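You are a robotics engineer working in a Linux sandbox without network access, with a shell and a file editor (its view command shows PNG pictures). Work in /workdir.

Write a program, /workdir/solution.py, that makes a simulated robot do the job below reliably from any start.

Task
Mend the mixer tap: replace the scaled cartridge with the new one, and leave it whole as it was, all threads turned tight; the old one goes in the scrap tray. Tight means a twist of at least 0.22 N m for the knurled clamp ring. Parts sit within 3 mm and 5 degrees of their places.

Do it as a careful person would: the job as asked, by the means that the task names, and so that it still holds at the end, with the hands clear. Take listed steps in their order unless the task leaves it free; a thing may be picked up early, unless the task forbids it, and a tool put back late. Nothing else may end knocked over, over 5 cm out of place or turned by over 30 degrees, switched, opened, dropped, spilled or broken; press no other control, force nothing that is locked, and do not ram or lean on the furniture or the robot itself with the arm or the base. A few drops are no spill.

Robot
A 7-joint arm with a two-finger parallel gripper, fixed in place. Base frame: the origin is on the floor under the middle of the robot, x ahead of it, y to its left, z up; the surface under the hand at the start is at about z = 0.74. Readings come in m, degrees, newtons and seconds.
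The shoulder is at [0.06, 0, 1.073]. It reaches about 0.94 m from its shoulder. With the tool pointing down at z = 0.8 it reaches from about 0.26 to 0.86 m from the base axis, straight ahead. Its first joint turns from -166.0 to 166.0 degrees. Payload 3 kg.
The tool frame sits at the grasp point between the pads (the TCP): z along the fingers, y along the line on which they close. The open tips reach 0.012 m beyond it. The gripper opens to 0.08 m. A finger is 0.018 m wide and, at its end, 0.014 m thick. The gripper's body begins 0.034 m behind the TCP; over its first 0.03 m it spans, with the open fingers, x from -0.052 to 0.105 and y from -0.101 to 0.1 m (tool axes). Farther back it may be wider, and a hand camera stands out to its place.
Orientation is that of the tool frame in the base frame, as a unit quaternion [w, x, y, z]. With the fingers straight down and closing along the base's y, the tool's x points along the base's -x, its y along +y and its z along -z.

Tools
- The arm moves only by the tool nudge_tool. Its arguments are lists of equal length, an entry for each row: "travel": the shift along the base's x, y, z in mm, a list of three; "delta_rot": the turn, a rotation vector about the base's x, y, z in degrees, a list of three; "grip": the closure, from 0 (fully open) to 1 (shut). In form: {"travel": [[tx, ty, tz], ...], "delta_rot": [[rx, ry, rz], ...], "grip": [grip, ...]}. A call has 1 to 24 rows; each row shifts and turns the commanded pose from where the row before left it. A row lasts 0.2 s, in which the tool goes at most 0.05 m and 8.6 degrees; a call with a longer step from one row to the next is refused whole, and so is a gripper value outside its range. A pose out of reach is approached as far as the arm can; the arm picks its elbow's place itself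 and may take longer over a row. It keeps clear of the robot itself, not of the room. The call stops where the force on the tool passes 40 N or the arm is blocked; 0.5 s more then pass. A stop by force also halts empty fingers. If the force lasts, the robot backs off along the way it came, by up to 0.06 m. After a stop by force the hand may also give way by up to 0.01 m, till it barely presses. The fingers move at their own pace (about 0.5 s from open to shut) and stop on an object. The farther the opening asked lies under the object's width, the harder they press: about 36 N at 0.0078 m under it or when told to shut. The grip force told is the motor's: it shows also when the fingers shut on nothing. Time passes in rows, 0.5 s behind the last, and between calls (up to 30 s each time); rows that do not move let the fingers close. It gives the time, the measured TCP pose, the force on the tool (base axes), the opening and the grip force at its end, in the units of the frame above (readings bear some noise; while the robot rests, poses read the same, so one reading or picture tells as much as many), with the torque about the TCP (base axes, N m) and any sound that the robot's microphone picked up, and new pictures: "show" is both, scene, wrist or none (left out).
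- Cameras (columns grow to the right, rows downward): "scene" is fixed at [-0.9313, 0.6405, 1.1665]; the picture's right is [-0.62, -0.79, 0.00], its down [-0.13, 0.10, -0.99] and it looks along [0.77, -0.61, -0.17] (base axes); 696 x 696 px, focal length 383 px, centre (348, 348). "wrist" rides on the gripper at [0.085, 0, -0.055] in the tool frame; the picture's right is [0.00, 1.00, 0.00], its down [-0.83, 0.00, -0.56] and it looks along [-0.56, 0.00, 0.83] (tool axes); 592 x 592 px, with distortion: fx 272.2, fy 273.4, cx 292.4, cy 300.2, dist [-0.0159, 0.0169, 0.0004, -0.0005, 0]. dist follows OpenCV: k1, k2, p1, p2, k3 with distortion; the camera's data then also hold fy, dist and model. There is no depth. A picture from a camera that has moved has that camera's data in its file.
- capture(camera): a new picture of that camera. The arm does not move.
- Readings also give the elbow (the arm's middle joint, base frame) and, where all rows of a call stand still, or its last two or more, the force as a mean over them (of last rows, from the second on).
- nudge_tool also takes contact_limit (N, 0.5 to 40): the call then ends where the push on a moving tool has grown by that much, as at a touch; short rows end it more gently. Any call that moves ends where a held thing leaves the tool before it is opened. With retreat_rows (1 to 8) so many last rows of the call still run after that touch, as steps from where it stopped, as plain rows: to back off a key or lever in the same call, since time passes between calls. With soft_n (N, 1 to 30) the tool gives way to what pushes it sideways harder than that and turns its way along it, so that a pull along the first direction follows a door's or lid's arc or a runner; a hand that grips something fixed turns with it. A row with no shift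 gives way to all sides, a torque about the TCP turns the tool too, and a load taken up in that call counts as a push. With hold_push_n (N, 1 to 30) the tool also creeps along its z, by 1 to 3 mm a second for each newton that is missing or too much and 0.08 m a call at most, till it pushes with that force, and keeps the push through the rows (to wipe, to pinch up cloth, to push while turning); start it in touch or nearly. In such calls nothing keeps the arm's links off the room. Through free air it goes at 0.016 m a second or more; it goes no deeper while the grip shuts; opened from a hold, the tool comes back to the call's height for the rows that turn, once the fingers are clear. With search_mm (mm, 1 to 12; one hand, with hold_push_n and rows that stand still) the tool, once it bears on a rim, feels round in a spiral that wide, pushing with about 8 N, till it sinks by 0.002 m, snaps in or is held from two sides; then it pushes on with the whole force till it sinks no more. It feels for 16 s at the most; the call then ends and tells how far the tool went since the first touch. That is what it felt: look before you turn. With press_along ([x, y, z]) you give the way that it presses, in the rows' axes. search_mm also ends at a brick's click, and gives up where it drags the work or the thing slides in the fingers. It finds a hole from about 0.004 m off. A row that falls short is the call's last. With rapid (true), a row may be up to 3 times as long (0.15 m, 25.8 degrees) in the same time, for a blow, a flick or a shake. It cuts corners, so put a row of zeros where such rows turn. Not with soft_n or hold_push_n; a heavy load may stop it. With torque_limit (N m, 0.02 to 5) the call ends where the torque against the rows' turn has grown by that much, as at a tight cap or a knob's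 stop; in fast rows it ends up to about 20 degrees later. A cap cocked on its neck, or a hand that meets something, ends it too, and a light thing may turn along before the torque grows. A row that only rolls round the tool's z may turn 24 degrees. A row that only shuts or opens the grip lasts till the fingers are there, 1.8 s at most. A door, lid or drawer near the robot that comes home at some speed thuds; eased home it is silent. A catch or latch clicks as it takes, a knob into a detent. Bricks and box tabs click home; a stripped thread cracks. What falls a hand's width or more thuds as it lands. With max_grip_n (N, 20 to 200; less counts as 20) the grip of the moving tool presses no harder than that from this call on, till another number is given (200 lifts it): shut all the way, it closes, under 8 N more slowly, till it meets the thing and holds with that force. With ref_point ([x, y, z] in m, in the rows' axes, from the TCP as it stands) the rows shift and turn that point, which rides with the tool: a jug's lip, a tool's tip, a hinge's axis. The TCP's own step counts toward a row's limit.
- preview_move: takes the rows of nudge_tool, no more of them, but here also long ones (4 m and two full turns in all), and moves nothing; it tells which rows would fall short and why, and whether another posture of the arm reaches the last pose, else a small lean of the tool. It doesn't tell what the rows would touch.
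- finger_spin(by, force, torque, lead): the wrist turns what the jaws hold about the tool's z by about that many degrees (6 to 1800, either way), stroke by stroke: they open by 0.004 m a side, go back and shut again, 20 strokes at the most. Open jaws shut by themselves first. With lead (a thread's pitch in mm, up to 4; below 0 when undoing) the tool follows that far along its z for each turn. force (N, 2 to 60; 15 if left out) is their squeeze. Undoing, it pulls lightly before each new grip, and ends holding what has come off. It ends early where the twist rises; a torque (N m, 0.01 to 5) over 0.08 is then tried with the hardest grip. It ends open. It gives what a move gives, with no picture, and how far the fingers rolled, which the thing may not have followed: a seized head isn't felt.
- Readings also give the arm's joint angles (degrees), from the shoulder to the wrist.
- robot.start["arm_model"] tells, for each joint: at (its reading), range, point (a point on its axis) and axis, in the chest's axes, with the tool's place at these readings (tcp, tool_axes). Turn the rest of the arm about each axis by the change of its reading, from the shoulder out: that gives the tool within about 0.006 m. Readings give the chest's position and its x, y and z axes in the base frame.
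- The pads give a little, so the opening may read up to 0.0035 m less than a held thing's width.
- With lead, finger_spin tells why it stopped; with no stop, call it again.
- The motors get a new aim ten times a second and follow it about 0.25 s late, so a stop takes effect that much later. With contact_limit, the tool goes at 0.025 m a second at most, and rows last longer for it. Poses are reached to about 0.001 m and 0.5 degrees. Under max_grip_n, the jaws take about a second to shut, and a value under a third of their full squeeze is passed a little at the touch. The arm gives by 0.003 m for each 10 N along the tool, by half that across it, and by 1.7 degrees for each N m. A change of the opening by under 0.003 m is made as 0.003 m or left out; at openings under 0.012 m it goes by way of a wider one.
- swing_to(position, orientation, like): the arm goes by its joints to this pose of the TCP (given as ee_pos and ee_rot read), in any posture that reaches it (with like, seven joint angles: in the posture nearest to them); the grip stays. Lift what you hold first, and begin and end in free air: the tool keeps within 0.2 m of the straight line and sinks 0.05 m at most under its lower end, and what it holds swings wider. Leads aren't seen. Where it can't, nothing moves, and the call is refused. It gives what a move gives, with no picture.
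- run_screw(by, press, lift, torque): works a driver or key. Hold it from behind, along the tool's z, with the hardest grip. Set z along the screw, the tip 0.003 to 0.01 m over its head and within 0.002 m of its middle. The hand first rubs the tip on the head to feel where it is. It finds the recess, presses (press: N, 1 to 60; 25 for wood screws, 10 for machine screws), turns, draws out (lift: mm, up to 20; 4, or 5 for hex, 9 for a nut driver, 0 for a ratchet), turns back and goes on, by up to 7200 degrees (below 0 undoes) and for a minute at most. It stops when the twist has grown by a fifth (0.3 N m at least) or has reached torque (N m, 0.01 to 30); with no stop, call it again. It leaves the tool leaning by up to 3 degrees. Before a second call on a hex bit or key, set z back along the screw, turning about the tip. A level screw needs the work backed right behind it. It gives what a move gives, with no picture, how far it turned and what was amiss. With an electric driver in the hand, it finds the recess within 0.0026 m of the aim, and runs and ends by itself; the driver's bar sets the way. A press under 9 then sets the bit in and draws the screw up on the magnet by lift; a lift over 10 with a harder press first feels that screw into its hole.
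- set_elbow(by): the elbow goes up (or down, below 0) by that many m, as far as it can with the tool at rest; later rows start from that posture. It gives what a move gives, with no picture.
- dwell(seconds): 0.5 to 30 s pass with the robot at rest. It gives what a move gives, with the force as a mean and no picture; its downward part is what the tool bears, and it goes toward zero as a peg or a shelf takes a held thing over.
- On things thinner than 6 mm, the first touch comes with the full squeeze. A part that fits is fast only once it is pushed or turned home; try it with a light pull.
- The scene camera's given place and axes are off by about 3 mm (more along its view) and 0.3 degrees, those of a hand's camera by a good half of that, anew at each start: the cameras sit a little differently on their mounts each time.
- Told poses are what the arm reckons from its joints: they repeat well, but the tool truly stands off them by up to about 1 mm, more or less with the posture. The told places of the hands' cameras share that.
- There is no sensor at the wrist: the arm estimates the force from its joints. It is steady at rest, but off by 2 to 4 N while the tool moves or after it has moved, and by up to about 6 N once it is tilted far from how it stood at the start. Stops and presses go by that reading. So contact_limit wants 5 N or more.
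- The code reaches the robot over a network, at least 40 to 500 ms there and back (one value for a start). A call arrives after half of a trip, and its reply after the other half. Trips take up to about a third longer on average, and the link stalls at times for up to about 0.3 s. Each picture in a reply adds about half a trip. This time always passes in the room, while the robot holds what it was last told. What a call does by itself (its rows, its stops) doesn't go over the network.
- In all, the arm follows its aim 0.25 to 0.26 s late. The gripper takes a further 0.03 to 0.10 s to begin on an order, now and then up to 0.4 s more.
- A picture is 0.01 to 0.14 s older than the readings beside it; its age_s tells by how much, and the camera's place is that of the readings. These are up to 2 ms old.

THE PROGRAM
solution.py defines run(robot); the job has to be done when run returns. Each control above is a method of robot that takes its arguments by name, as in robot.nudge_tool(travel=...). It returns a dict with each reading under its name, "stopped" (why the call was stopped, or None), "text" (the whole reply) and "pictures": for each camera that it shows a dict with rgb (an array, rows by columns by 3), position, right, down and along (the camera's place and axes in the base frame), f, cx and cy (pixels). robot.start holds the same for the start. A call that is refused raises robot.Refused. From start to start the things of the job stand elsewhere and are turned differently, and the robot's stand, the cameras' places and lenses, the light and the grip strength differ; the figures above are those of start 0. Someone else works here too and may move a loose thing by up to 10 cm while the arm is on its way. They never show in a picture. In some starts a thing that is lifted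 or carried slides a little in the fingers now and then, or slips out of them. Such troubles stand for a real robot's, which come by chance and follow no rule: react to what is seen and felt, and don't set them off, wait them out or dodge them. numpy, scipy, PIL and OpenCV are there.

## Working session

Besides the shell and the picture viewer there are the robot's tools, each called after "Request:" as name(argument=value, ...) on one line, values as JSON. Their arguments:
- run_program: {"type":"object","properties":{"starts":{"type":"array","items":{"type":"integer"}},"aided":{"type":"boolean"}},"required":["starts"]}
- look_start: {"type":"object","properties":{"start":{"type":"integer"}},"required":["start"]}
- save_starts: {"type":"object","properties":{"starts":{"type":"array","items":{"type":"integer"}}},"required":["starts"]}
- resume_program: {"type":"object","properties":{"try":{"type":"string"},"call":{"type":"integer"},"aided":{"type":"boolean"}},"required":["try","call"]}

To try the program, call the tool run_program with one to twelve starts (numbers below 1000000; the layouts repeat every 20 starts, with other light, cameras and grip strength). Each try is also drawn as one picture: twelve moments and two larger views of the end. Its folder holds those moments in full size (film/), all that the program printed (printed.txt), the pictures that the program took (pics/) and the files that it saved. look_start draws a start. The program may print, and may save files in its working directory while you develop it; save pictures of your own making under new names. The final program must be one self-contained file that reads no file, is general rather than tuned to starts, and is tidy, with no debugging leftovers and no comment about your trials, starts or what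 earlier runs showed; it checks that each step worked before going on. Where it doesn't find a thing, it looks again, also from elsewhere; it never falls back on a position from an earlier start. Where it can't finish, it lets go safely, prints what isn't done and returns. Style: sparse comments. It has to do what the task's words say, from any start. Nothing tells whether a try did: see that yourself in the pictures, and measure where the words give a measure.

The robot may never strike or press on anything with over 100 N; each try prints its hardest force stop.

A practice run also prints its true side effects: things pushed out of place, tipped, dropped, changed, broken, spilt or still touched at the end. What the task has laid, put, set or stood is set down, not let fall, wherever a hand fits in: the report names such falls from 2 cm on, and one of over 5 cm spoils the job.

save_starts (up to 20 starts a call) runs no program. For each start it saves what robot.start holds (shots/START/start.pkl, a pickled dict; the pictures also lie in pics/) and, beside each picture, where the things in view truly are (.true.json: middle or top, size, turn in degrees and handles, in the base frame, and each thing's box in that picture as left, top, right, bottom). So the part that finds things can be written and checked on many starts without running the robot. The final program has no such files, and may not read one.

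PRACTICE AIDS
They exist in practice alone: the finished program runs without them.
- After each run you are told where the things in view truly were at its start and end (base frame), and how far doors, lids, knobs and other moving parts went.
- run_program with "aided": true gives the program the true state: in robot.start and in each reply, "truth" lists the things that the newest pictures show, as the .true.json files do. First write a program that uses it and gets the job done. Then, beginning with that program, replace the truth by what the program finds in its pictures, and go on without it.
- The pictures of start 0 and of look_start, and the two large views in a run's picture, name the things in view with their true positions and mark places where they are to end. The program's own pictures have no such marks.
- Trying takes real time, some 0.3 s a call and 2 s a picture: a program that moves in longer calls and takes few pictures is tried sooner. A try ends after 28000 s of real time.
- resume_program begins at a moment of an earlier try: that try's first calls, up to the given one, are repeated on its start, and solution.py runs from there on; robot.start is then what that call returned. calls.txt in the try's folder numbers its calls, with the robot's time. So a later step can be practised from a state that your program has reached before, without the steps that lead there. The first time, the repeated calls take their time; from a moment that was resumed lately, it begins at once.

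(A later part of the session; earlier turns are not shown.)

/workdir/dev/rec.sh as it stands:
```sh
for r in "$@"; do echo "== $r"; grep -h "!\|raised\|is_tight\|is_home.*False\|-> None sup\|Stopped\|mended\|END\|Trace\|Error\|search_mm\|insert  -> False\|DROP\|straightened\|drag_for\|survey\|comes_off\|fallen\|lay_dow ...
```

Request:
run_program(starts=[20,21,22,24,25,26,27,29,30,31,32,35], aided=true)

```text
start 20: the program ran to its end; ended at 911 s after 489 calls; force stops 0; side effects: none; picture: runs/029_start20/film.png
truly, at the start (base frame, m): new cartridge middle [0.387, 0.384, 0.774], turned 45.0 degrees; mixer shroud middle [0.652, 0.32, 0.858], turned -45.0 degrees; mixer lever middle [0.627, 0.295, 0.883], turned -45.0 degrees; scrap tray top [0.807, 0.099, 0.744], turned -54.0 degrees; spare parts tray middle [0.479, 0.482, 0.745], turned -42.0 degrees
truly, at the end (base frame, m): mixer shroud middle [0.652, 0.319, 0.858], turned -91.0 degrees; mixer lever middle [0.627, 0.295, 0.883], turned -46.0 degrees; scaled cartridge middle [0.784, 0.096, 0.778], turned -83.0 degrees; scrap tray top [0.808, 0.099, 0.744], turned -54.0 degrees; mixer tap body middle [0.633, 0.301, 0.794], turned -46.0 degrees; mixer tap leaflet middle [0.782, 0.511, 0.873], turned -61.0 degrees; spare parts tray middle [0.479, 0.482, 0.745], turned -42.0 degrees; scrap tray middle [0.808, 0.099, 0.755], turned -54.0 degrees

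start 21: the program ran to its end; ended at 1031 s after 496 calls; force stops 0; side effects: none; picture: runs/029_start21/film.png
truly, at the start (base frame, m): new cartridge middle [0.057, 0.608, 0.778], turned -30.0 degrees; mixer shroud middle [0.285, 0.687, 0.858], turned 0.0 degrees; mixer lever middle [0.285, 0.652, 0.883], turned 0.0 degrees; scrap tray top [0.506, 0.678, 0.744], turned -25.0 degrees
truly, at the end (base frame, m): mixer shroud middle [0.285, 0.687, 0.858], turned 23.0 degrees; mixer lever middle [0.285, 0.652, 0.883], turned 0.0 degrees; scaled cartridge middle [0.496, 0.656, 0.778], turned -33.0 degrees; scrap tray top [0.506, 0.678, 0.744], turned -25.0 degrees; mixer tap body middle [0.285, 0.66, 0.794], turned 0.0 degrees; mixer tap leaflet middle [0.248, 0.914, 0.873], turned 8.0 degrees; scrap tray middle [0.506, 0.678, 0.755], turned -25.0 degrees; spare parts tray middle [0.024, 0.606, 0.745], turned -11.0 degrees

start 22: the program ran to its end; ended at 1001 s after 495 calls; force stops 0; side effects: none; picture: runs/029_start22/film.png
truly, at the start (base frame, m): new cartridge middle [0.434, 0.491, 0.778], turned -156.0 degrees; mixer shroud middle [0.617, 0.355, 0.858], turned -45.0 degrees; mixer lever middle [0.592, 0.33, 0.883], turned -45.0 degrees; scrap tray top [0.777, 0.141, 0.744], turned -14.0 degrees
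truly, at the end (base frame, m): mixer shroud middle [0.617, 0.355, 0.858], turned 96.0 degrees; mixer lever middle [0.592, 0.33, 0.883], turned -45.0 degrees; scaled cartridge middle [0.754, 0.132, 0.778], turned -81.0 degrees; scrap tray top [0.777, 0.141, 0.744], turned -14.0 degrees; mixer tap body middle [0.598, 0.336, 0.794], turned -45.0 degrees; mixer tap leaflet middle [0.746, 0.551, 0.873], turned -55.0 degrees; spare parts tray middle [0.407, 0.497, 0.745], turned -64.0 degrees; scrap tray middle [0.777, 0.141, 0.755], turned -14.0 degrees

start 24: the program ran to its end; ended at 942 s after 467 calls; force stops 0; side effects: none; picture: runs/029_start24/film.png
truly, at the start (base frame, m): new cartridge middle [0.025, 0.396, 0.774], turned 131.0 degrees; mixer shroud middle [0.335, 0.537, 0.858], turned 0.0 degrees; mixer lever middle [0.335, 0.502, 0.883], turned 0.0 degrees; scrap tray top [0.582, 0.482, 0.744], turned -28.0 degrees; spare parts tray middle [0.073, 0.506, 0.745], turned 17.0 degrees; mixer tap body middle [0.335, 0.51, 0.794], turned 0.0 degrees
truly, at the end (base frame, m): mixer shroud middle [0.335, 0.537, 0.858], turned 1.0 degrees; mixer lever middle [0.335, 0.502, 0.883], turned 0.0 degrees; scaled cartridge middle [0.566, 0.466, 0.778], turned -101.0 degrees; scrap tray top [0.582, 0.482, 0.744], turned -28.0 degrees; mixer tap body middle [0.335, 0.511, 0.794], turned 0.0 degrees; mixer tap leaflet middle [0.39, 0.749, 0.873], turned 6.0 degrees; scrap tray middle [0.582, 0.482, 0.755], turned -28.0 degrees; spare parts tray middle [0.073, 0.506, 0.745], turned 17.0 degrees

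start 25: the program ran to its end; ended at 263 s after 101 calls; force stops 0; side effects: none; picture: runs/029_start25/film.png
truly, at the start (base frame, m): new cartridge middle [0.363, -0.316, 0.778], turned 166.0 degrees; mixer shroud middle [0.214, -0.617, 0.858], turned -135.0 degrees; mixer lever middle [0.189, -0.592, 0.883], turned -135.0 degrees; scrap tray top [0.004, -0.722, 0.744], turned -110.0 degrees
truly, at the end (base frame, m): new cartridge middle [0.363, -0.316, 0.778], turned 166.0 degrees; mixer shroud middle [0.214, -0.617, 0.858], turned -135.0 degrees; mixer lever middle [0.162, -0.501, 0.755], turned -87.0 degrees; scaled cartridge middle [0.213, -0.616, 0.845], turned -135.0 degrees; scrap tray top [0.004, -0.722, 0.744], turned -110.0 degrees; mixer tap body middle [0.195, -0.598, 0.794], turned -135.0 degrees; spare parts tray middle [0.327, -0.345, 0.745], turned -159.0 degrees; mixer tap leaflet middle [0.364, -0.783, 0.873], turned -143.0 degrees; scrap tray middle [0.004, -0.722, 0.755], turned -110.0 degrees

start 26: the program ran to its end; ended at 1772 s after 728 calls; force stops 0; side effects: none; picture: runs/029_start26/film.png
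truly, at the start (base frame, m): new cartridge middle [0.419, 0.265, 0.778], turned 136.0 degrees; mixer shroud middle [0.687, 0.143, 0.858], turned -45.0 degrees; mixer lever middle [0.663, 0.118, 0.883], turned -45.0 degrees; scrap tray top [0.8, -0.061, 0.744], turned -48.0 degrees
truly, at the end (base frame, m): mixer shroud middle [0.687, 0.143, 0.858], turned 27.0 degrees; mixer lever middle [0.662, 0.118, 0.883], turned -46.0 degrees; scaled cartridge middle [0.776, -0.061, 0.778], turned -97.0 degrees; scrap tray top [0.8, -0.061, 0.744], turned -48.0 degrees; mixer tap body middle [0.668, 0.124, 0.794], turned -45.0 degrees; mixer tap leaflet middle [0.867, 0.251, 0.873], turned -35.0 degrees; scrap tray middle [0.8, -0.061, 0.755], turned -48.0 degrees; spare parts tray middle [0.456, 0.27, 0.745], turned -71.0 degrees

start 27: the program ran to its end; ended at 1734 s after 729 calls; force stops 0; side effects: none; picture: runs/029_start27/film.png
truly, at the start (base frame, m): new cartridge middle [0.305, 0.477, 0.774], turned 35.0 degrees; mixer shroud middle [0.617, 0.284, 0.858], turned -45.0 degrees; mixer lever middle [0.592, 0.26, 0.883], turned -45.0 degrees; scrap tray top [0.715, 0.028, 0.744], turned -61.0 degrees
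truly, at the end (base frame, m): mixer shroud middle [0.617, 0.284, 0.858], turned 113.0 degrees; mixer lever middle [0.592, 0.26, 0.883], turned -45.0 degrees; scaled cartridge middle [0.691, 0.026, 0.778], turned -88.0 degrees; scrap tray top [0.715, 0.028, 0.744], turned -61.0 degrees; mixer tap body middle [0.598, 0.265, 0.794], turned -45.0 degrees; mixer tap leaflet middle [0.782, 0.445, 0.873], turned -61.0 degrees; spare parts tray middle [0.396, 0.4, 0.745], turned -44.0 degrees; scrap tray middle [0.715, 0.028, 0.755], turned -61.0 degrees

start 29: the program ran to its end; ended at 1273 s after 643 calls; force stops 0; side effects: none; picture: runs/029_start29/film.png
truly, at the start (base frame, m): new cartridge middle [0.434, 0.371, 0.774], turned -65.0 degrees; mixer shroud middle [0.758, 0.214, 0.858], turned -45.0 degrees; mixer lever middle [0.733, 0.189, 0.883], turned -45.0 degrees; scrap tray top [0.937, 0.015, 0.744], turned -42.0 degrees; spare parts tray middle [0.548, 0.312, 0.745], turned -30.0 degrees
truly, at the end (base frame, m): mixer shroud middle [0.758, 0.214, 0.858], turned -1.0 degrees; mixer lever middle [0.734, 0.189, 0.883], turned -44.0 degrees; scaled cartridge middle [0.915, 0.014, 0.778], turned 128.0 degrees; scrap tray top [0.937, 0.015, 0.744], turned -42.0 degrees; mixer tap body middle [0.739, 0.195, 0.794], turned -45.0 degrees; mixer tap leaflet middle [0.954, 0.329, 0.873], turned -55.0 degrees; spare parts tray middle [0.548, 0.312, 0.745], turned -30.0 degrees; scrap tray middle [0.937, 0.015, 0.755], turned -42.0 degrees

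start 30: the program ran to its end; ended at 1012 s after 488 calls; force stops 0; side effects: bt ring was dropped, not set down; bt old was dropped, not set down; picture: runs/029_start30/film.png
truly, at the start (base frame, m): new cartridge middle [0.404, 0.336, 0.778], turned 136.0 degrees; mixer shroud middle [0.652, 0.178, 0.858], turned -45.0 degrees; mixer lever middle [0.627, 0.153, 0.883], turned -45.0 degrees; scrap tray top [0.771, -0.085, 0.744], turned -58.0 degrees; yellow pyjama top middle [0.367, 0.656, 0.775], its own corners (two of the hem, then the upper outer ends) [[0.315, 0.606, 0.742], [0.355, 0.648, 0.741], [0.459, 0.621, 0.744], [0.278, 0.655, 0.741]], the middle of its top edge [0.451, 0.712, 0.742], 19% lying open
truly, at the end (base frame, m): mixer shroud middle [0.652, 0.178, 0.858], turned -42.0 degrees; mixer lever middle [0.626, 0.154, 0.883], turned -47.0 degrees; scaled cartridge middle [0.748, -0.083, 0.778], turned 2.0 degrees; scrap tray top [0.771, -0.085, 0.744], turned -58.0 degrees; mixer tap body middle [0.633, 0.16, 0.794], turned -45.0 degrees; mixer tap leaflet middle [0.844, 0.283, 0.873], turned -43.0 degrees; spare parts tray middle [0.421, 0.299, 0.745], turned -54.0 degrees; scrap tray middle [0.771, -0.085, 0.755], turned -58.0 degrees

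start 31: the program ran to its end; ended at 891 s after 416 calls; force stops 0; side effects: none; picture: runs/029_start31/film.png
truly, at the start (base frame, m): new cartridge middle [0.445, 0.293, 0.778], turned -40.0 degrees; mixer shroud middle [0.652, 0.178, 0.858], turned -45.0 degrees; mixer lever middle [0.627, 0.153, 0.883], turned -45.0 degrees; scrap tray top [0.81, -0.054, 0.744], turned -18.0 degrees; spare parts tray middle [0.424, 0.26, 0.745], turned -53.0 degrees; yellow pyjama top middle [0.367, 0.656, 0.775], its own corners (two of the hem, then the upper outer ends) [[0.315, 0.606, 0.742], [0.355, 0.648, 0.741], [0.459, 0.621, 0.744], [0.278, 0.655, 0.741]], the middle of its top edge [0.451, 0.712, 0.742], 19% lying open
truly, at the end (base frame, m): new cartridge middle [0.651, 0.177, 0.845], turned -45.0 degrees; knurled clamp ring middle [0.652, 0.178, 0.85], turned 2.0 degrees; mixer lever middle [0.574, -0.035, 0.755], turned -105.0 degrees; scaled cartridge middle [0.785, -0.055, 0.778], turned -95.0 degrees; scrap tray top [0.81, -0.054, 0.744], turned -18.0 degrees; scrap tray middle [0.81, -0.054, 0.755], turned -18.0 degrees

start 32: the program ran to its end; ended at 1556 s after 693 calls; force stops 1, the hardest at 40 N; side effects: bt old was dropped, not set down; picture: runs/029_start32/film.png
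truly, at the start (base frame, m): new cartridge middle [0.506, 0.415, 0.778], turned 136.0 degrees; mixer shroud middle [0.723, 0.249, 0.858], turned -45.0 degrees; mixer lever middle [0.698, 0.224, 0.883], turned -45.0 degrees; scrap tray top [0.871, 0.081, 0.744], turned -29.0 degrees
truly, at the end (base frame, m): mixer shroud middle [0.723, 0.249, 0.858], turned -62.0 degrees; mixer lever middle [0.698, 0.224, 0.883], turned -46.0 degrees; scaled cartridge middle [0.846, 0.079, 0.778], turned -84.0 degrees; scrap tray top [0.871, 0.081, 0.744], turned -29.0 degrees; mixer tap body middle [0.704, 0.23, 0.794], turned -45.0 degrees; mixer tap leaflet middle [0.889, 0.393, 0.873], turned -44.0 degrees; scrap tray middle [0.871, 0.081, 0.755], turned -29.0 degrees; spare parts tray middle [0.537, 0.425, 0.745], turned -25.0 degrees

start 35: the program ran to its end; ended at 1167 s after 554 calls; force stops 0; side effects: none; picture: runs/029_start35/film.png
truly, at the start (base frame, m): new cartridge middle [0.36, 0.34, 0.774], turned 173.0 degrees; mixer shroud middle [0.617, 0.284, 0.858], turned -45.0 degrees; mixer lever middle [0.592, 0.26, 0.883], turned -45.0 degrees; scrap tray top [0.749, 0.037, 0.744], turned -73.0 degrees; spare parts tray middle [0.425, 0.443, 0.745], turned -31.0 degrees
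truly, at the end (base frame, m): mixer shroud middle [0.617, 0.284, 0.858], turned 38.0 degrees; mixer lever middle [0.592, 0.26, 0.883], turned -46.0 degrees; scaled cartridge middle [0.726, 0.033, 0.778], turned -87.0 degrees; scrap tray top [0.749, 0.037, 0.744], turned -73.0 degrees; mixer tap body middle [0.598, 0.266, 0.794], turned -46.0 degrees; mixer tap leaflet middle [0.753, 0.459, 0.873], turned -47.0 degrees; spare parts tray middle [0.425, 0.443, 0.745], turned -31.0 degrees; scrap tray middle [0.749, 0.037, 0.755], turned -73.0 degrees
```

```bash
cd /workdir; for s in 20 21 22 24 25 26 27 29 30 31 32 35; do echo "== $s: $(grep -c DROP runs/029_start$s/printed.txt) drops; $(grep -h 'Stopped\|mended\|Trace' runs/029_start$s/printed.txt | cut -c1-150)"; grep -h "is_tight\|spot_spares" runs/029_start$s/printed.txt | cut -c1-200; done; sh dev/rec.sh 029_start25 029_start31
```

```text
== 20: 3 drops; The tap is mended.
  41.1 spot_spares_tray [387.6 383.3 743.4 y144.8 0.0 0.0] -> [478.6 478.0 740.0 y47.8 0.0 0.0] sup 0.74 #11
 755.4   is_tight -0.0800 -> True [0.55, 0.32, 0.21, 0.13, -0.13, -0.18, 0.69, 0.33]
== 21: 3 drops; The tap is mended.
  51.2 spot_spares_tray [59.9 605.1 749.9 y59.3 0.0 0.0] -> [28.0 603.8 740.0 y78.2 0.0 0.0] sup 0.85 #12
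 909.0   is_tight -0.0800 -> True [0.37, 0.71, 0.77, 0.51, 0.35, -0.04, 0.11, 0.11]
== 22: 4 drops; The tap is mended.
  46.1 spot_spares_tray [434.2 489.5 744.4 y0.5 0.0 0.0] -> [406.3 493.0 740.0 y26.4 0.0 0.0] sup 0.83 #11
 873.3   is_tight -0.1300 -> True [0.62, 0.63, 0.37, 0.36, 0.26, 0.03, 0.05, 0.52]
== 24: 5 drops; The tap is mended.
  45.5 spot_spares_tray [27.3 393.8 744.1 y-135.5 0.0 0.0] -> [76.8 503.0 740.0 y16.6 0.0 0.0] sup 0.85 #11
 691.6   is_tight 0.0100 -> False [-0.03, 0.01, -0.07, -0.09, -0.01, 0.14, 0.05, -0.03]
 710.4   is_tight 0.0250 -> True [0.15, 0.37, 0.02, -0.07, 0.58, 0.71, 0.3, 0.23]
== 25: 1 drops; Stopped: something is in the way of the hand. Not done: remove the lever; remove the shroud; remove the clamp ring; remove the old cartridge; fit the 
  42.2 spot_spares_tray [360.6 -316.7 744.3 y-96.2 0.0 0.0] -> [321.8 -345.0 740.0 y21.3 0.0 0.0] sup 0.83 #11
== 26: 6 drops; The tap is mended.
  51.5 spot_spares_tray [417.8 263.4 746.8 y0.3 0.0 0.0] -> [455.4 269.3 740.0 y18.8 0.0 0.0] sup 0.87 #11
 763.2   is_tight -0.0050 -> False [-0.03, 0.07, 0.02, 0.05, 0.0, 0.06, 0.07, 0.05]
 783.2   is_tight -0.0200 -> True [0.77, 0.79, 0.53, 0.34, 0.03, 0.02, -0.08, 0.65]
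== 27: 4 drops; The tap is mended.
  51.5 spot_spares_tray [304.9 478.3 740.0 y124.0 0.0 0.0] -> [396.2 397.1 740.0 y46.8 0.0 0.0] sup 0.90 #11
1007.1   is_tight 0.0900 -> False [0.17, 0.23, 0.16, 0.08, 0.1, 0.11, 0.18, 0.16]
1044.9   is_tight 0.1150 -> True [0.56, 0.45, 0.42, 0.22, 0.19, 0.03, 0.61, 0.68]
== 29: 6 drops; The tap is mended.
  43.3 spot_spares_tray [435.0 369.0 741.4 y21.4 0.0 0.0] -> [547.5 308.6 740.0 y59.8 0.0 0.0] sup 0.91 #11
 958.3   is_tight -0.0400 -> True [0.47, 0.52, 0.4, 0.09, 0.18, 0.02, -0.25, 0.4]
== 30: 4 drops; The tap is mended.
  68.0 spot_spares_tray [405.1 335.9 743.0 y0.8 0.0 0.0] -> [421.6 297.1 740.0 y35.3 0.0 0.0] sup 0.76 #15
 861.1   is_tight 0.0200 -> False [0.0, -0.13, 0.06, 0.01, -0.08, 0.07, 0.04, 0.05]
 882.4   is_tight 0.0200 -> False [0.01, -0.07, 0.04, 0.2, 0.25, 0.18, 0.22, 0.23]
 898.5   is_tight 0.0200 -> True [0.68, 0.57, 0.43, 0.15, 0.18, 0.03, 0.57, 0.5]
== 31: 3 drops; Stopped: the shroud was not found. Not done: fit the shroud; fit the lever.
  65.7 spot_spares_tray [445.5 293.2 745.7 y50.5 0.0 0.0] -> [426.3 259.4 740.0 y36.9 0.0 0.0] sup 0.72 #15
 589.2   is_tight -0.0700 -> True [0.49, 0.24, 0.4, 0.01, 0.26, -0.29, 0.45, 0.41]
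== 32: 5 drops; The tap is mended.
  42.5 spot_spares_tray [505.9 414.4 743.7 y-6.3 0.0 0.0] -> [535.9 421.3 740.0 y65.5 0.0 0.0] sup 0.86 #11
1082.3   is_tight 0.1000 -> True [0.69, 0.81, 0.97, 0.92, 0.78, 0.37, 0.17, -0.09]
== 35: 5 drops; The tap is mended.
  42.8 spot_spares_tray [360.7 337.5 740.0 y-3.6 0.0 0.0] -> [426.4 440.6 740.0 y59.0 0.0 0.0] sup 0.94 #11
 612.3   is_tight -0.0700 -> True [0.23, 0.32, 0.2, 0.07, 0.15, -0.02, 0.3, 0.43]
== 029_start25
  59.2   ! None thud  [183.6 -473.0 839.7 y-6.8 -0.1 -0.1] [-0.2, -0.2, -0.3]
  59.2   DROP lever [-122.   81.  100.]
  59.2   set_down raised Lost() w 0.0799
  59.2  park raised Lost() w 0.0799
  68.5  on_tap lever -> None sup 0.24 #16 tap [212.6 -616.3 740.1 y315.2 0.0 0.0]
  91.7   survey lever at [-95  45  15] -> [-86  45  12] lean 3 sup 0.65 #22 TRUE [-105   16   15] tilt 0
 114.9    grasp_fallen lever [183.8 -524.5 739.6 y13.1 -2.6 -0.4] list0 -> None 
 114.9    drag_for lever [183.8 -524.5 739.6 y13.1 -2.6 -0.4] list0 -> ([182.3 -526.4 773.5 y240.0 -21.7 12.5] [0.025      0.04330127 0.        ]) 
 130.6    ! stopped in row 5: the force on the tool changed by as much as was aske None  [181.8 -526.3 779.4 y-120.1 -21.6 12.6] [0.8, 1.3, -0.9]
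 150.4   straightened [-156.0, 53.4, 92.2, 140.7, -89.7, 70.2, 109.8] -> [-70.7, -15.3, -0.9, 128.0, -0.2, 67.3, 0.2] 
 166.6   survey lever at [-93  74  12] -> [-88  54  12] lean 1 sup 0.67 #27 TRUE [-106   25   15] tilt 0
 186.7    grasp_fallen lever [188.1 -515.9 739.7 y12.5 -0.9 -0.5] list1 -> None 
 186.7    drag_for lever [188.1 -515.9 739.7 y12.5 -0.9 -0.5] list1 -> ([187.2 -518.5 773.4 y255.0 -24.1 6.5] [0.025      0.04330127 0.        ]) 
 202.8    ! stopped in row 6: the force on the tool changed by as much as was aske None  [187.6 -518.5 779.6 y-105.1 -23.7 6.6] [1.2, 1.2, -1.1]
 228.2   survey lever at [-96  83  12] -> [-94  72  11] lean 1 sup 0.68 #32 TRUE [-117   46   15] tilt 0
 249.2    grasp_fallen lever [196.9 -499.6 739.4 y2.6 -0.4 -0.9] list1 -> ([199.0 -496.7 761.8 y47.3 -35.0 30.9] 0.0430) 
 259.4    ! stopped in row 9: the arm was blocked (forearm on something outside);  None  [216.1 -471.9 814.3 y46.8 -34.8 30.6] [1.0, 1.6, -1.9]
 259.4    take_fallen raised Failure('something is in the way of the hand') w 0.0551
 259.4   turn_over raised Failure('something is in the way of the hand') w 0.0551
 259.4  retrieve raised Failure('something is in the way of the hand') w 0.0551
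 259.4 remove raised Failure('something is in the way of the hand') w 0.0551
Stopped: something is in the way of the hand. Not done: remove the lever; remove the shroud; remove the clamp ring; remove the old cartridge; fit the new cartridge; fit the clamp ring; fit the shroud; fit the lever.
END t=263 pics=33
== 029_start31
 115.5   DROP shroud [-60.  30. 154.]
 115.5   set_down raised Lost() w 0.0797
 115.5  park raised Lost() w 0.0797
 124.5  on_tap shroud -> None sup 0.26 #25 tap [651.9 178.4 740.2 y45.1 0.0 0.0]
 139.8   ! None None OUT OF REACH [161.3 242.7 936.9 y-5.8 -0.0 -0.1] [0.3, -1.3, -0.6]
 151.4   survey shroud at [-275  355   15] -> [-286  320   16] lean 98 sup 0.35 #31 TRUE [-12   5 126] tilt 40
 181.7   survey shroud at [  0   0 125] -> [-12   5 126] lean 39 sup 0.66 #35 TRUE [-12   5 126] tilt 40
 194.1    grasp_fallen shroud [645.2 175.9 859.0 y-5.5 14.7 -36.5] list0 -> ([635.9 172.4 876.3 y23.9 -2.5 1.8] 0.0465) 
 214.2    measure_fallen  -> None [10.6 0.3 -17.7 y-29.3 2.0 -40.8]sup 0.62 #37 lean 38 TRUE [-10   7 166] tilt 39
 214.2    take_fallen shroud [635.9 172.4 876.3 y23.9 -2.5 1.8] 0.0465 -> None held [10.6 0.3 -17.7 y-29.3 2.0 -40.8] #37
 223.9    measure_fallen  -> None [10.5 -0.2 -18.3 y-29.6 1.3 -41.6]sup 0.62 #38 lean 3 TRUE [-210   76   31] tilt 5
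 227.8    ! stopped in row 8: the force on the tool changed by as much as was aske None  [449.9 86.4 762.2 y93.7 -40.3 -5.9] [1.8, 0.1, 0.1]
 227.8    lay_down view -> None J [-18.9, 33.5, 41.2, 139.1, -76.1, 64.4, -7.7] hand [449.9 86.4 762.2 y93.7 -40.3 -5.9] lean 41 F [1.8, 0.1, 0.1] part lean 2 low 0.5
 255.4   survey shroud at [-210   74   11] -> [-210   74    9] lean 0 sup 0.73 #42 TRUE [-210   74    9] tilt 0
 314.6   comes_off  -> False 
 329.8   comes_off  -> False 
 344.5   comes_off  -> True 
 377.5   DROP old cartridge [  1.   0. 178.]
 377.5  take_off raised Lost() w 0.0799
 474.6   refit clamp ring [682.8 -145.6 742.4 y0.0 0.0 0.0] -> None sup 0.09 #71
 581.7   ! stopped in row 18: the torque grew by the amount asked; the commanded  None  [652.1 177.9 861.6 y4.8 0.1 0.0] [-2.9, 0.7, -1.0]
 589.2   is_tight -0.0700 -> True [0.49, 0.24, 0.4, 0.01, 0.26, -0.29, 0.45, 0.41]
 616.1   DROP shroud [ -0.  -0. 173.]
 616.1   align raised Lost() w 0.0799
 616.1  insert raised Lost() w 0.0799
 617.1  ! None thud, thud  [651.9 178.0 913.6 y44.3 -0.0 -0.3] [-0.5, -0.3, -0.8]
 620.8  on_tap shroud -> None sup 0.29 #91 tap [651.9 178.0 740.2 y44.7 0.0 0.0]
 640.5   survey shroud at [-210   74    9] -> [-255   75   24] lean 129 sup 0.21 #95 TRUE [-125 -660 -731] tilt 180
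 674.9   survey shroud at [-270  -90   15] -> [-293  -63   27] lean 104 sup 0.30 #101 TRUE [-125 -660 -731] tilt 180
 690.4   straightened [94.8, -35.7, -101.1, 127.5, -44.6, 54.2, -149.6] -> [-9.0, -15.5, -0.2, 128.3, -0.2, 66.8, 0.0] 
 707.5   survey shroud at [  0   0 125] -> False sup 0.00 #105 TRUE [-125 -660 -731] tilt 180
 736.4   survey shroud at [-220  -35   15] -> [-223  -66   37] lean 81 sup 0.35 #109 TRUE [-125 -660 -731] tilt 180
 764.6   survey shroud at [-270  -60   15] -> [-226  -64   38] lean 95 sup 0.31 #113 TRUE [-125 -660 -731] tilt 180
 793.8   survey shroud at [-270 -385   15] -> [-284 -401   19] lean 98 sup 0.30 #117 TRUE [-125 -660 -731] tilt 180
 821.6   survey shroud at [-223  -66   37] -> [-224  -67   35] lean 83 sup 0.36 #121 TRUE [-125 -660 -731] tilt 180
 837.7   straightened [99.9, -59.0, -93.0, 122.9, -64.3, 71.5, -139.2] -> [-2.6, -15.4, -0.5, 128.2, -0.2, 67.1, 0.1] 
 855.2   survey shroud at [-226  -64   38] -> [-223  -66   39] lean 80 sup 0.38 #125 TRUE [-125 -660 -731] tilt 180
 884.0   survey shroud at [-284 -401   19] -> [-293 -371   29] lean 118 sup 0.28 #129 TRUE [-125 -660 -731] tilt 180
 884.0  retrieve raised Failure('the shroud was not found') w 0.0799
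 884.0 install raised Failure('the shroud was not found') w 0.0799
Stopped: the shroud was not found. Not done: fit the shroud; fit the lever.
 891.1  ! None None OUT OF REACH [784.7 -330.4 988.2 y155.5 0.0 0.1] [2.1, -1.2, -2.4]
END t=891 pics=129
```

View /workdir/runs/029_start25/film.png

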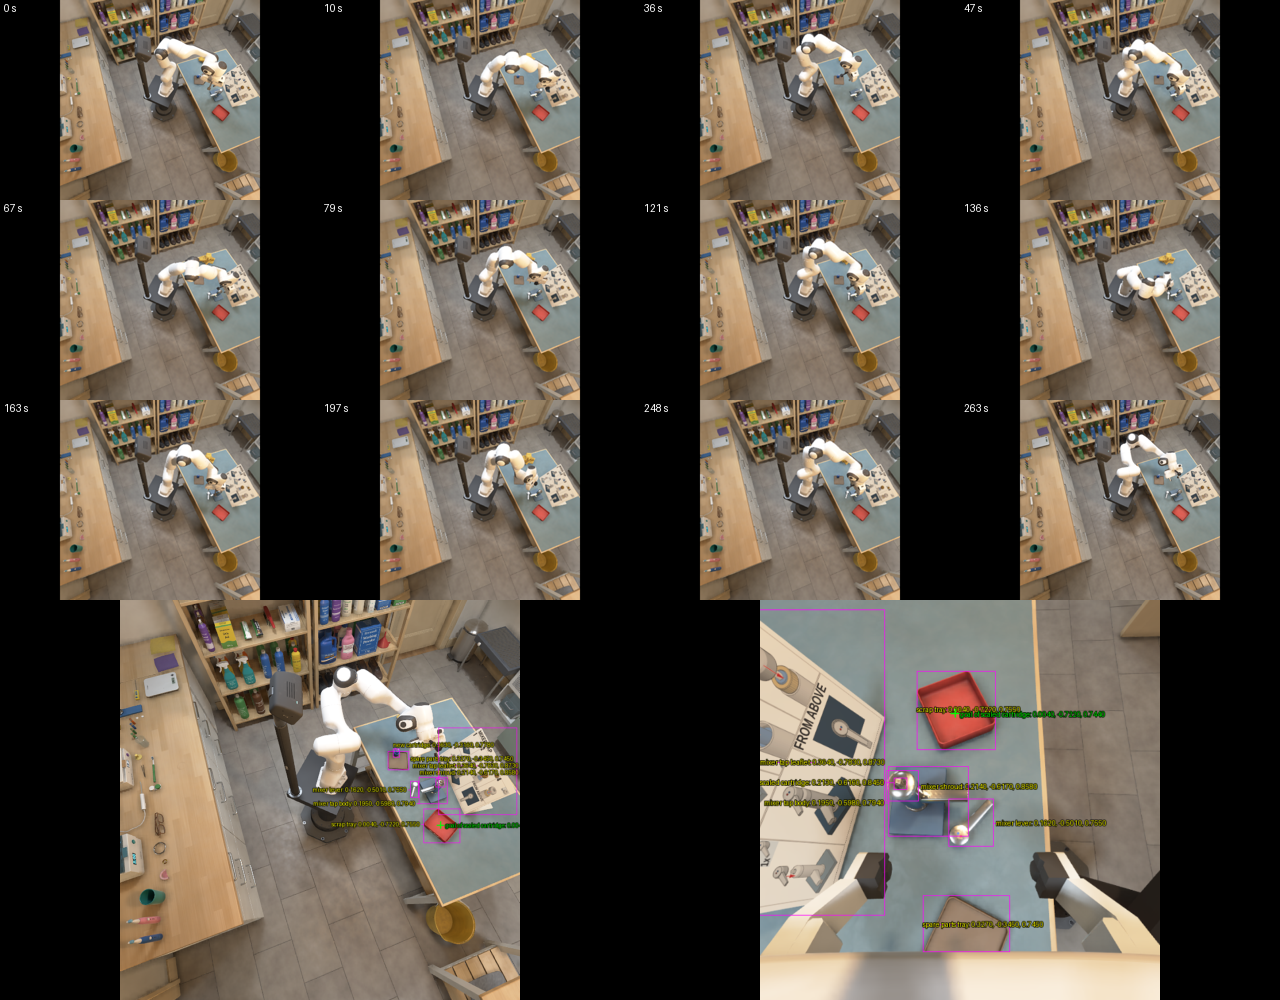

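```bash
cd /workdir && tail -30 runs/029_start25/printed.txt | cut -c1-250 | head -30; tail -8 runs/029_start25/calls.txt | cut -c1-400; sh dev/rec.sh 029_start32 | grep -n "!" | cut -c1-220
```

```text
  91.7   turn_over lever list0
 114.9    grasp_fallen lever [183.8 -524.5 739.6 y13.1 -2.6 -0.4] list0 -> None 
 114.9   turn_over  -> False 
 114.9   drag_free lever list0
 114.9    drag_for lever [183.8 -524.5 739.6 y13.1 -2.6 -0.4] list0 -> ([182.3 -526.4 773.5 y240.0 -21.7 12.5] [0.025      0.04330127 0.        ]) 
 130.6    ! stopped in row 5: the force on the tool changed by as much as was aske None  [181.8 -526.3 779.4 y-120.1 -21.6 12.6] [0.8, 1.3, -0.9]
 131.9    press 5 4 -> None F [0.1, 2.5, 4.8] [-84.0 35.9 25.4 y-434.9 -24.0 -6.2]
 140.8   drag_free  -> True 
 150.4   straightened [-156.0, 53.4, 92.2, 140.7, -89.7, 70.2, 109.8] -> [-70.7, -15.3, -0.9, 128.0, -0.2, 67.3, 0.2] 
 166.6   survey lever at [-93  74  12] -> [-88  54  12] lean 1 sup 0.67 #27 TRUE [-106   25   15] tilt 0
 166.6   turn_over lever list1
 186.7    grasp_fallen lever [188.1 -515.9 739.7 y12.5 -0.9 -0.5] list1 -> None 
 186.7   turn_over  -> False 
 186.7   drag_free lever list1
 186.7    drag_for lever [188.1 -515.9 739.7 y12.5 -0.9 -0.5] list1 -> ([187.2 -518.5 773.4 y255.0 -24.1 6.5] [0.025      0.04330127 0.        ]) 
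 202.8    ! stopped in row 6: the force on the tool changed by as much as was aske None  [187.6 -518.5 779.6 y-105.1 -23.7 6.6] [1.2, 1.2, -1.1]
 204.2    press 5 4 -> None F [0.4, 2.3, 4.3] [-83.9 46.1 25.4 y-419.8 -21.2 -11.8]
 212.8   drag_free  -> True 
 228.2   survey lever at [-96  83  12] -> [-94  72  11] lean 1 sup 0.68 #32 TRUE [-117   46   15] tilt 0
 228.2   turn_over lever list1
 249.2    grasp_fallen lever [196.9 -499.6 739.4 y2.6 -0.4 -0.9] list1 -> ([199.0 -496.7 761.8 y47.3 -35.0 30.9] 0.0430) 
 259.4    ! stopped in row 9: the arm was blocked (forearm on something outside);  None  [216.1 -471.9 814.3 y46.8 -34.8 30.6] [1.0, 1.6, -1.9]
 259.4    take_fallen raised Failure('something is in the way of the hand') w 0.0551
 259.4   turn_over raised Failure('something is in the way of the hand') w 0.0551
 259.4  retrieve raised Failure('something is in the way of the hand') w 0.0551
 259.4 remove raised Failure('something is in the way of the hand') w 0.0551
Stopped: something is in the way of the hand. Not done: remove the lever; remove the shroud; remove the clamp ring; remove the old cartridge; fit the new cartridge; fit the clamp ring; fit the shroud; fit the lever.
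 259.4 withdraw 
END t=263 pics=33
                                                                                                                                                                                                                                                          
94 228.2 s nudge_tool
95 248.4 s nudge_tool
96 249.2 s nudge_tool
97 252.5 s preview_move
98 256.1 s nudge_tool
99 259.4 s nudge_tool
100 260.4 s nudge_tool
101 263.3 s nudge_tool
9: 133.2    ! stopped in row 7: the force on the tool changed by as much as was aske None  [666.2 256.0 795.4 y120.2 -45.6 -26.4] [-1.1, 2.8, 0.4]
13: 205.3    ! stopped in row 6: the force on the tool changed by as much as was aske None  [663.8 255.6 795.5 y135.2 -37.3 -37.5] [-1.9, 1.9, 1.6]
17: 279.6    ! stopped in row 6: the force on the tool changed by as much as was aske None  [663.4 252.9 796.0 y-15.0 -11.1 -40.4] [-1.3, 1.8, 0.1]
21: 353.1    ! stopped in row 5: the force on the tool changed by as much as was aske None  [659.3 262.9 795.4 y105.0 -51.2 -13.6] [-1.5, 1.9, 1.5]
25: 428.2    ! stopped in row 5: the force on the tool changed by as much as was aske None  [660.2 257.0 795.9 y-14.9 -10.9 -40.7] [-1.0, 1.9, 0.1]
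29: 498.1    ! stopped in row 6: the force on the tool changed by as much as was aske None  [654.5 262.4 795.9 y120.2 -36.4 -21.4] [-1.2, 2.8, 1.5]
36: 579.3    ! stopped in row 9: the force on the tool changed by as much as was aske None  [551.4 151.7 763.3 y-40.3 -21.0 -25.6] [-2.0, 1.8, 0.6]
40: 653.0   ! stopped in row 1: the force on the tool passed its limit at 40 N (the  None  [676.8 25.5 753.0 y44.9 0.1 0.3] [-0.3, 0.0, 1.8]
48: 793.2   ! None thud  [845.4 79.7 927.4 y5.7 0.2 0.0] [-1.5, 1.0, -0.6]
52: 821.7   ! None None OUT OF REACH [863.4 26.0 936.5 y112.4 0.1 -0.1] [0.7, 0.9, -0.2]
59: 863.5    ! stopped in row 8: the force on the tool changed by as much as was aske None  [783.7 -41.6 786.6 y20.1 3.2 -9.7] [-0.1, 0.9, 0.2]
62:1075.7   ! stopped in row 17: the torque grew by the amount asked; the commanded  None  [723.2 248.8 860.8 y21.7 0.2 -0.4] [-1.1, 0.9, 0.4]
64:1105.3   ! None thud  [711.2 196.8 914.0 y43.9 -0.0 -0.5] [-0.3, 1.4, -0.1]
76:1191.9    ! stopped in row 9: the force on the tool changed by as much as was aske None  [696.7 45.4 761.0 y74.7 23.6 -6.1] [-0.4, 0.2, 0.7]
98:1473.0    ! stopped in row 9: the force on the tool changed by as much as was aske None  [437.6 307.4 757.3 y-53.0 12.1 9.5] [0.4, 0.8, 0.4]
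```

```bash
cd /workdir && awk '$1>90 && $1<680' runs/029_start32/printed.txt | cut -c1-240
```

```text
  90.5   survey lever at [-30  50  15] -> [-37  40  28] lean 0 sup 0.73 #22 TRUE [-73  40  31] tilt 0
  90.5   turn_over lever list0
 114.1    grasp_fallen lever [667.9 251.1 755.9 y45.1 -0.4 0.2] list0 -> None 
 114.1   turn_over  -> False 
 114.1   drag_free lever list0
 114.1    drag_for lever [667.9 251.1 755.9 y45.1 -0.4 0.2] list0 -> ([665.7 255.2 789.1 y120.0 -45.9 -26.5] [-0.03830222  0.03213938  0.        ]) 
 133.2    ! stopped in row 7: the force on the tool changed by as much as was aske None  [666.2 256.0 795.4 y120.2 -45.6 -26.4] [-1.1, 2.8, 0.4]
 134.6    press 5 4 -> None F [-1.3, 2.9, 4.4] [-39.4 32.1 45.8 y75.0 -51.6 14.0]
 143.8   drag_free  -> True 
 164.8   survey lever at [-40  70  28] -> [-38  42  28] lean 0 sup 0.72 #27 TRUE [-74  42  31] tilt 0
 164.8   turn_over lever list1
 185.4    grasp_fallen lever [665.8 252.7 755.9 y45.6 -0.3 0.1] list1 -> None 
 185.4   turn_over  -> False 
 185.4   drag_free lever list1
 185.4    drag_for lever [665.8 252.7 755.9 y45.6 -0.3 0.1] list1 -> ([662.6 256.0 789.1 y135.0 -37.5 -37.5] [-0.03830222  0.03213938  0.        ]) 
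 205.3    ! stopped in row 6: the force on the tool changed by as much as was aske None  [663.8 255.6 795.5 y135.2 -37.3 -37.5] [-1.9, 1.9, 1.6]
 206.7    press 5 4 -> None F [-1.8, 1.9, 5.4] [-38.2 33.4 45.9 y90.1 -53.7 -0.1]
 215.9   drag_free  -> True 
 237.2   survey lever at [-40  72  28] -> [-38  43  28] lean 0 sup 0.73 #32 TRUE [-73  42  31] tilt 0
 237.2   turn_over lever list1
 258.6    grasp_fallen lever [665.7 253.2 755.8 y45.3 0.2 0.3] list1 -> None 
 258.6   turn_over  -> False 
 258.6   drag_free lever list1
 258.6    drag_for lever [665.7 253.2 755.8 y45.3 0.2 0.3] list1 -> ([664.2 253.6 789.6 y345.0 -10.9 -40.6] [-0.03830222  0.03213938  0.        ]) 
 279.6    ! stopped in row 6: the force on the tool changed by as much as was aske None  [663.4 252.9 796.0 y-15.0 -11.1 -40.4] [-1.3, 1.8, 0.1]
 281.0    press 5 4 -> None F [-2.0, 1.2, 4.1] [-33.7 35.3 44.2 y-60.0 -35.8 -20.6]
 290.2   drag_free  -> True 
 306.9   survey lever at [-40  73  28] -> [-38  50  27] lean 1 sup 0.74 #37 TRUE [-73  50  31] tilt 0
 306.9   turn_over lever list1
 331.2    grasp_fallen lever [660.3 258.6 755.7 y44.2 1.0 0.8] list1 -> None 
 331.2   turn_over  -> False 
 331.2   drag_free lever list1
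 331.2    drag_for lever [660.3 258.6 755.7 y44.2 1.0 0.8] list1 -> ([659.3 262.8 789.0 y105.0 -51.2 -13.7] [-0.03830222  0.03213938  0.        ]) 
 353.1    ! stopped in row 5: the force on the tool changed by as much as was aske None  [659.3 262.9 795.4 y105.0 -51.2 -13.6] [-1.5, 1.9, 1.5]
 354.5    press 5 4 -> None F [-1.4, 2.0, 5.6] [-42.3 43.6 45.8 y59.7 -46.2 27.2]
 363.7   drag_free  -> True 
 384.4   survey lever at [-40  80  27] -> [-39  48  28] lean 1 sup 0.75 #42 TRUE [-74  47  31] tilt 0
 384.4   turn_over lever list1
 409.5    grasp_fallen lever [660.8 256.2 755.7 y45.7 0.6 0.6] list1 -> None 
 409.5   turn_over  -> False 
 409.5   drag_free lever list1
 409.5    drag_for lever [660.8 256.2 755.7 y45.7 0.6 0.6] list1 -> ([659.3 256.5 789.6 y345.0 -10.9 -40.6] [-0.03830222  0.03213938  0.        ]) 
 428.2    ! stopped in row 5: the force on the tool changed by as much as was aske None  [660.2 257.0 795.9 y-14.9 -10.9 -40.7] [-1.0, 1.9, 0.1]
 429.6    press 5 4 -> None F [-1.1, 1.7, 5.1] [-34.0 41.4 44.2 y-60.0 -35.9 -20.8]
 438.6   drag_free  -> True 
 455.1   survey lever at [-41  78  28] -> [-39  55  27] lean 0 sup 0.75 #47 TRUE [-74  54  31] tilt 0
 455.1   turn_over lever list1
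 477.9    grasp_fallen lever [656.4 261.3 755.6 y46.3 0.4 -0.2] list1 -> None 
 477.9   turn_over  -> False 
 477.9   drag_free lever list1
 477.9    drag_for lever [656.4 261.3 755.6 y46.3 0.4 -0.2] list1 -> ([655.5 262.7 789.4 y120.0 -36.4 -21.0] [-0.03830222  0.03213938  0.        ]) 
 498.1    ! stopped in row 6: the force on the tool changed by as much as was aske None  [654.5 262.4 795.9 y120.2 -36.4 -21.4] [-1.2, 2.8, 1.5]
 499.5    press 5 4 -> None F [-2.2, 1.9, 5.3] [-42.2 47.1 44.0 y75.2 -41.5 10.9]
 508.5   drag_free  -> True 
 529.1   survey lever at [-41  85  27] -> [-39  64  28] lean 1 sup 0.75 #52 TRUE [-74  64  31] tilt 0
 529.1   turn_over lever list1
 550.0    grasp_fallen lever [649.2 267.3 756.0 y45.0 0.5 0.6] list1 -> ([646.3 267.1 778.9 y359.8 0.5 -37.4] 0.0430) 
 563.9    shut_on 0.0430 -> None w 0.0429 gf 45.3 J [0.5, 43.0, 23.1, 110.0, -111.5, 24.4, 118.3] hand [646.8 267.9 779.5 y-0.4 0.3 -37.2] lean 37 F [-1.8, 1.2, 2.6]
 566.7    measure_fallen  -> None [-10.8 0.2 -20.2 y45.6 -1.3 35.3]sup 0.70 #54 lean 2 TRUE [-93  86  61] tilt 1
 566.7    take_fallen lever [646.3 267.1 778.9 y359.8 0.5 -37.4] 0.0430 -> None held [-10.8 0.2 -20.2 y45.6 -1.3 35.3] #54
 566.7    follow 70 66 63 59 55 55 55 55 43 far 135 turn -40
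 575.7    measure_fallen  -> None [-10.5 0.2 -19.3 y45.7 -1.5 32.4]sup 0.76 #55 lean 4 TRUE [-214   77   36] tilt 1
 579.3    ! stopped in row 9: the force on the tool changed by as much as was aske None  [551.4 151.7 763.3 y-40.3 -21.0 -25.6] [-2.0, 1.8, 0.6]
 579.3    lay_down view -> None J [-56.9, 95.5, 75.3, 135.5, -133.3, 100.1, 119.3] hand [551.4 151.7 763.3 y-40.3 -21.0 -25.6] lean 33 F [-2.0, 1.8, 0.6] part lean 1 low 1.3
 584.9   turn_over  -> True 
 594.4   straightened [-56.8, 85.4, 98.3, 140.1, -109.6, 108.9, 118.6] -> [17.9, -15.4, 1.2, 128.1, 0.3, 67.1, -0.2] 
 611.0   survey lever at [-189   50   13] -> [-190   52   11] lean 2 sup 0.74 #59 TRUE [-214   77   15] tilt 0
 611.0  retrieve  -> True 
 611.0 remove shroud
 631.9  free_spot shroud -> [676.8 26.8 740.1 y45.1 0.0 0.0] 
 636.1  on_tap shroud -> [-0.1 -0.2 0.3 y0.0 0.0 -0.1] sup 0.70 #61 tap [722.6 249.6 740.1 y45.0 0.0 0.0]
 636.1  take_off shroud [-0.1 -0.2 0.3 y0.0 0.0 -0.1]
 640.1   ! None pop  [722.5 249.7 862.5 y45.0 0.1 0.0] [0.6, 1.0, -0.5]
 640.1   shut_on 0.0465 -> None w 0.0465 gf 45.1
 643.4   measure_held view -> None [1.0 0.6 -15.3 y0.0 0.1 -0.2]sup 0.80 #62 w 0.0465
 643.4  park [676.8 26.8 740.1 y45.1 0.0 0.0]
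 643.4   follow 177 174 174 174 155 132 123 114 105 96 87 78 69 60 51 51 far 229 turn 0
 647.8   measure_held view -> None [1.1 0.5 -15.0 y-0.0 -0.3 -0.4]sup 0.83 #63 w 0.0465
 652.1   press 4 8 -> None F [-0.8, 1.5, 3.2] [-189.8 -125.2 -0.8 y-0.1 -0.0 -0.4]
 653.0   ! stopped in row 1: the force on the tool passed its limit at 40 N (the  None  [676.8 25.5 753.0 y44.9 0.1 0.3] [-0.3, 0.0, 1.8]
 654.2   set_down [676.6 25.8 755.5 y45.1 -0.2 0.1] 0.7401 -> [677.1 26.9 739.4 y44.9 0.3 -0.3] 
 655.0   spot_part shroud [677.1 26.9 739.4 y44.9 0.3 -0.3] 0.0600 -> [676.5 26.5 740.0 y0.0 0.0 0.0] sup 0.27 #64
 655.0 remove clamp ring
 659.8  free_spot clamp ring -> [468.1 277.8 740.1 y45.0 0.0 0.0] 
 663.7  on_tap clamp ring -> [0.1 0.0 -0.5 y0.0 0.1 0.3] sup 0.77 #66 tap [722.6 249.6 740.1 y45.0 0.0 0.0]
 663.7  take_off clamp ring [0.1 0.0 -0.5 y0.0 0.1 0.3]
 669.9   on_tap clamp ring -> [0.4 0.3 -0.2 y0.0 -0.3 0.2] sup 0.76 #67 tap [722.6 249.4 740.1 y45.0 0.0 0.0]
 672.4   shut_on 0.0410 -> None w 0.0401 gf 44.8
 677.6   twist 274 of 274 F [2.7, 1.6, 0.9] T 0.1
```

```bash
cd /workdir && cat > solution.py <<'EOF'
def run(robot):
    s = robot.start
    print(s['text'])
    print({k: v for k, v in s.items() if k not in ('pictures', 'text', 'truth', 'arm_model')})
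    robot.nudge_tool(travel=[[0,0,0]], delta_rot=[[0,0,0]], grip=[0.3], show='both')
EOF
```

```text
(no output)
```

Request:
resume_program(try="029_start25", call=99, aided=true)

```text
start 25: the program ran to its end; ended at 260 s after 1 calls; force stops 0; side effects: none; picture: runs/030_start25/film.png
truly, at the start (base frame, m): new cartridge middle [0.363, -0.316, 0.778], turned 166.0 degrees; mixer shroud middle [0.214, -0.617, 0.858], turned -135.0 degrees; mixer lever middle [0.189, -0.592, 0.883], turned -135.0 degrees; scrap tray top [0.004, -0.722, 0.744], turned -110.0 degrees
truly, at the end (base frame, m): mixer shroud middle [0.214, -0.617, 0.858], turned -135.0 degrees; mixer lever middle [0.162, -0.501, 0.755], turned -87.0 degrees; scrap tray top [0.004, -0.722, 0.744], turned -110.0 degrees; mixer tap body middle [0.195, -0.598, 0.794], turned -135.0 degrees; spare parts tray middle [0.327, -0.345, 0.745], turned -159.0 degrees; scrap tray middle [0.004, -0.722, 0.755], turned -110.0 degrees; mixer tap leaflet middle [0.364, -0.783, 0.873], turned -143.0 degrees
time: 259.4
ee_pos: [0.2163, -0.4721, 0.8144]
ee_rot: [-0.356, -0.365, 0.844, -0.168]
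wrist_force: [1.0, 1.6, -1.9]
torque: [-0.33, 0.14, 0.0]
grip_width: 0.0551
grasp_force: 0.1
joint angles: [-162.6, -70.9, 119.8, 139.3, 61.1, 13.4, -132.1]
elbow: [0.3788, 0.0248, 1.1382]
joints allow a turn about the tool's z of: [260.0, -80.0]
the forearm leant on something, up to 34 N
chest position: [-0.0001, -0.0001, 1.073]
chest axes: [[1.0, 0.0, 0.0], [0.0, 1.0, 0.0], [0.0, 0.0, 1.0]]
stops so far: 1
stopped in row 9: the arm was blocked (forearm on something outside); the commanded pose is now the measured one
{'stopped': 'stopped in row 9: the arm was blocked (forearm on something outside); the commanded pose is now the measured one', 'time': 259.4, 'ee_pos': [0.2163, -0.4721, 0.8144], 'ee_rot': [-0.356, -0.365, 0.844, -0.168], 'wrist_force': [1.0, 1.6, -1.9], 'torque': [-0.33, 0.14, 0.0], 'grip_width': 0.0551, 'grasp_force': 0.1, 'joint angles': [-162.6, -70.9, 119.8, 139.3, 61.1, 13.4, -132.1], 'elbow': [0.3788, 0.0248, 1.1382], "joints allow a turn about the tool's z of": [260.0, -80.0], 'the forearm leant on something, up to 34 N': '', 'chest position': [-0.0001, -0.0001, 1.073], 'chest axes': [[1.0, 0.0, 0.0], [0.0, 1.0, 0.0], [0.0, 0.0, 1.0]], 'stops so far': 1, 'stopped in row 9': 'the arm was blocked (forearm on something outside); the commanded pose is now the measured one'}
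```

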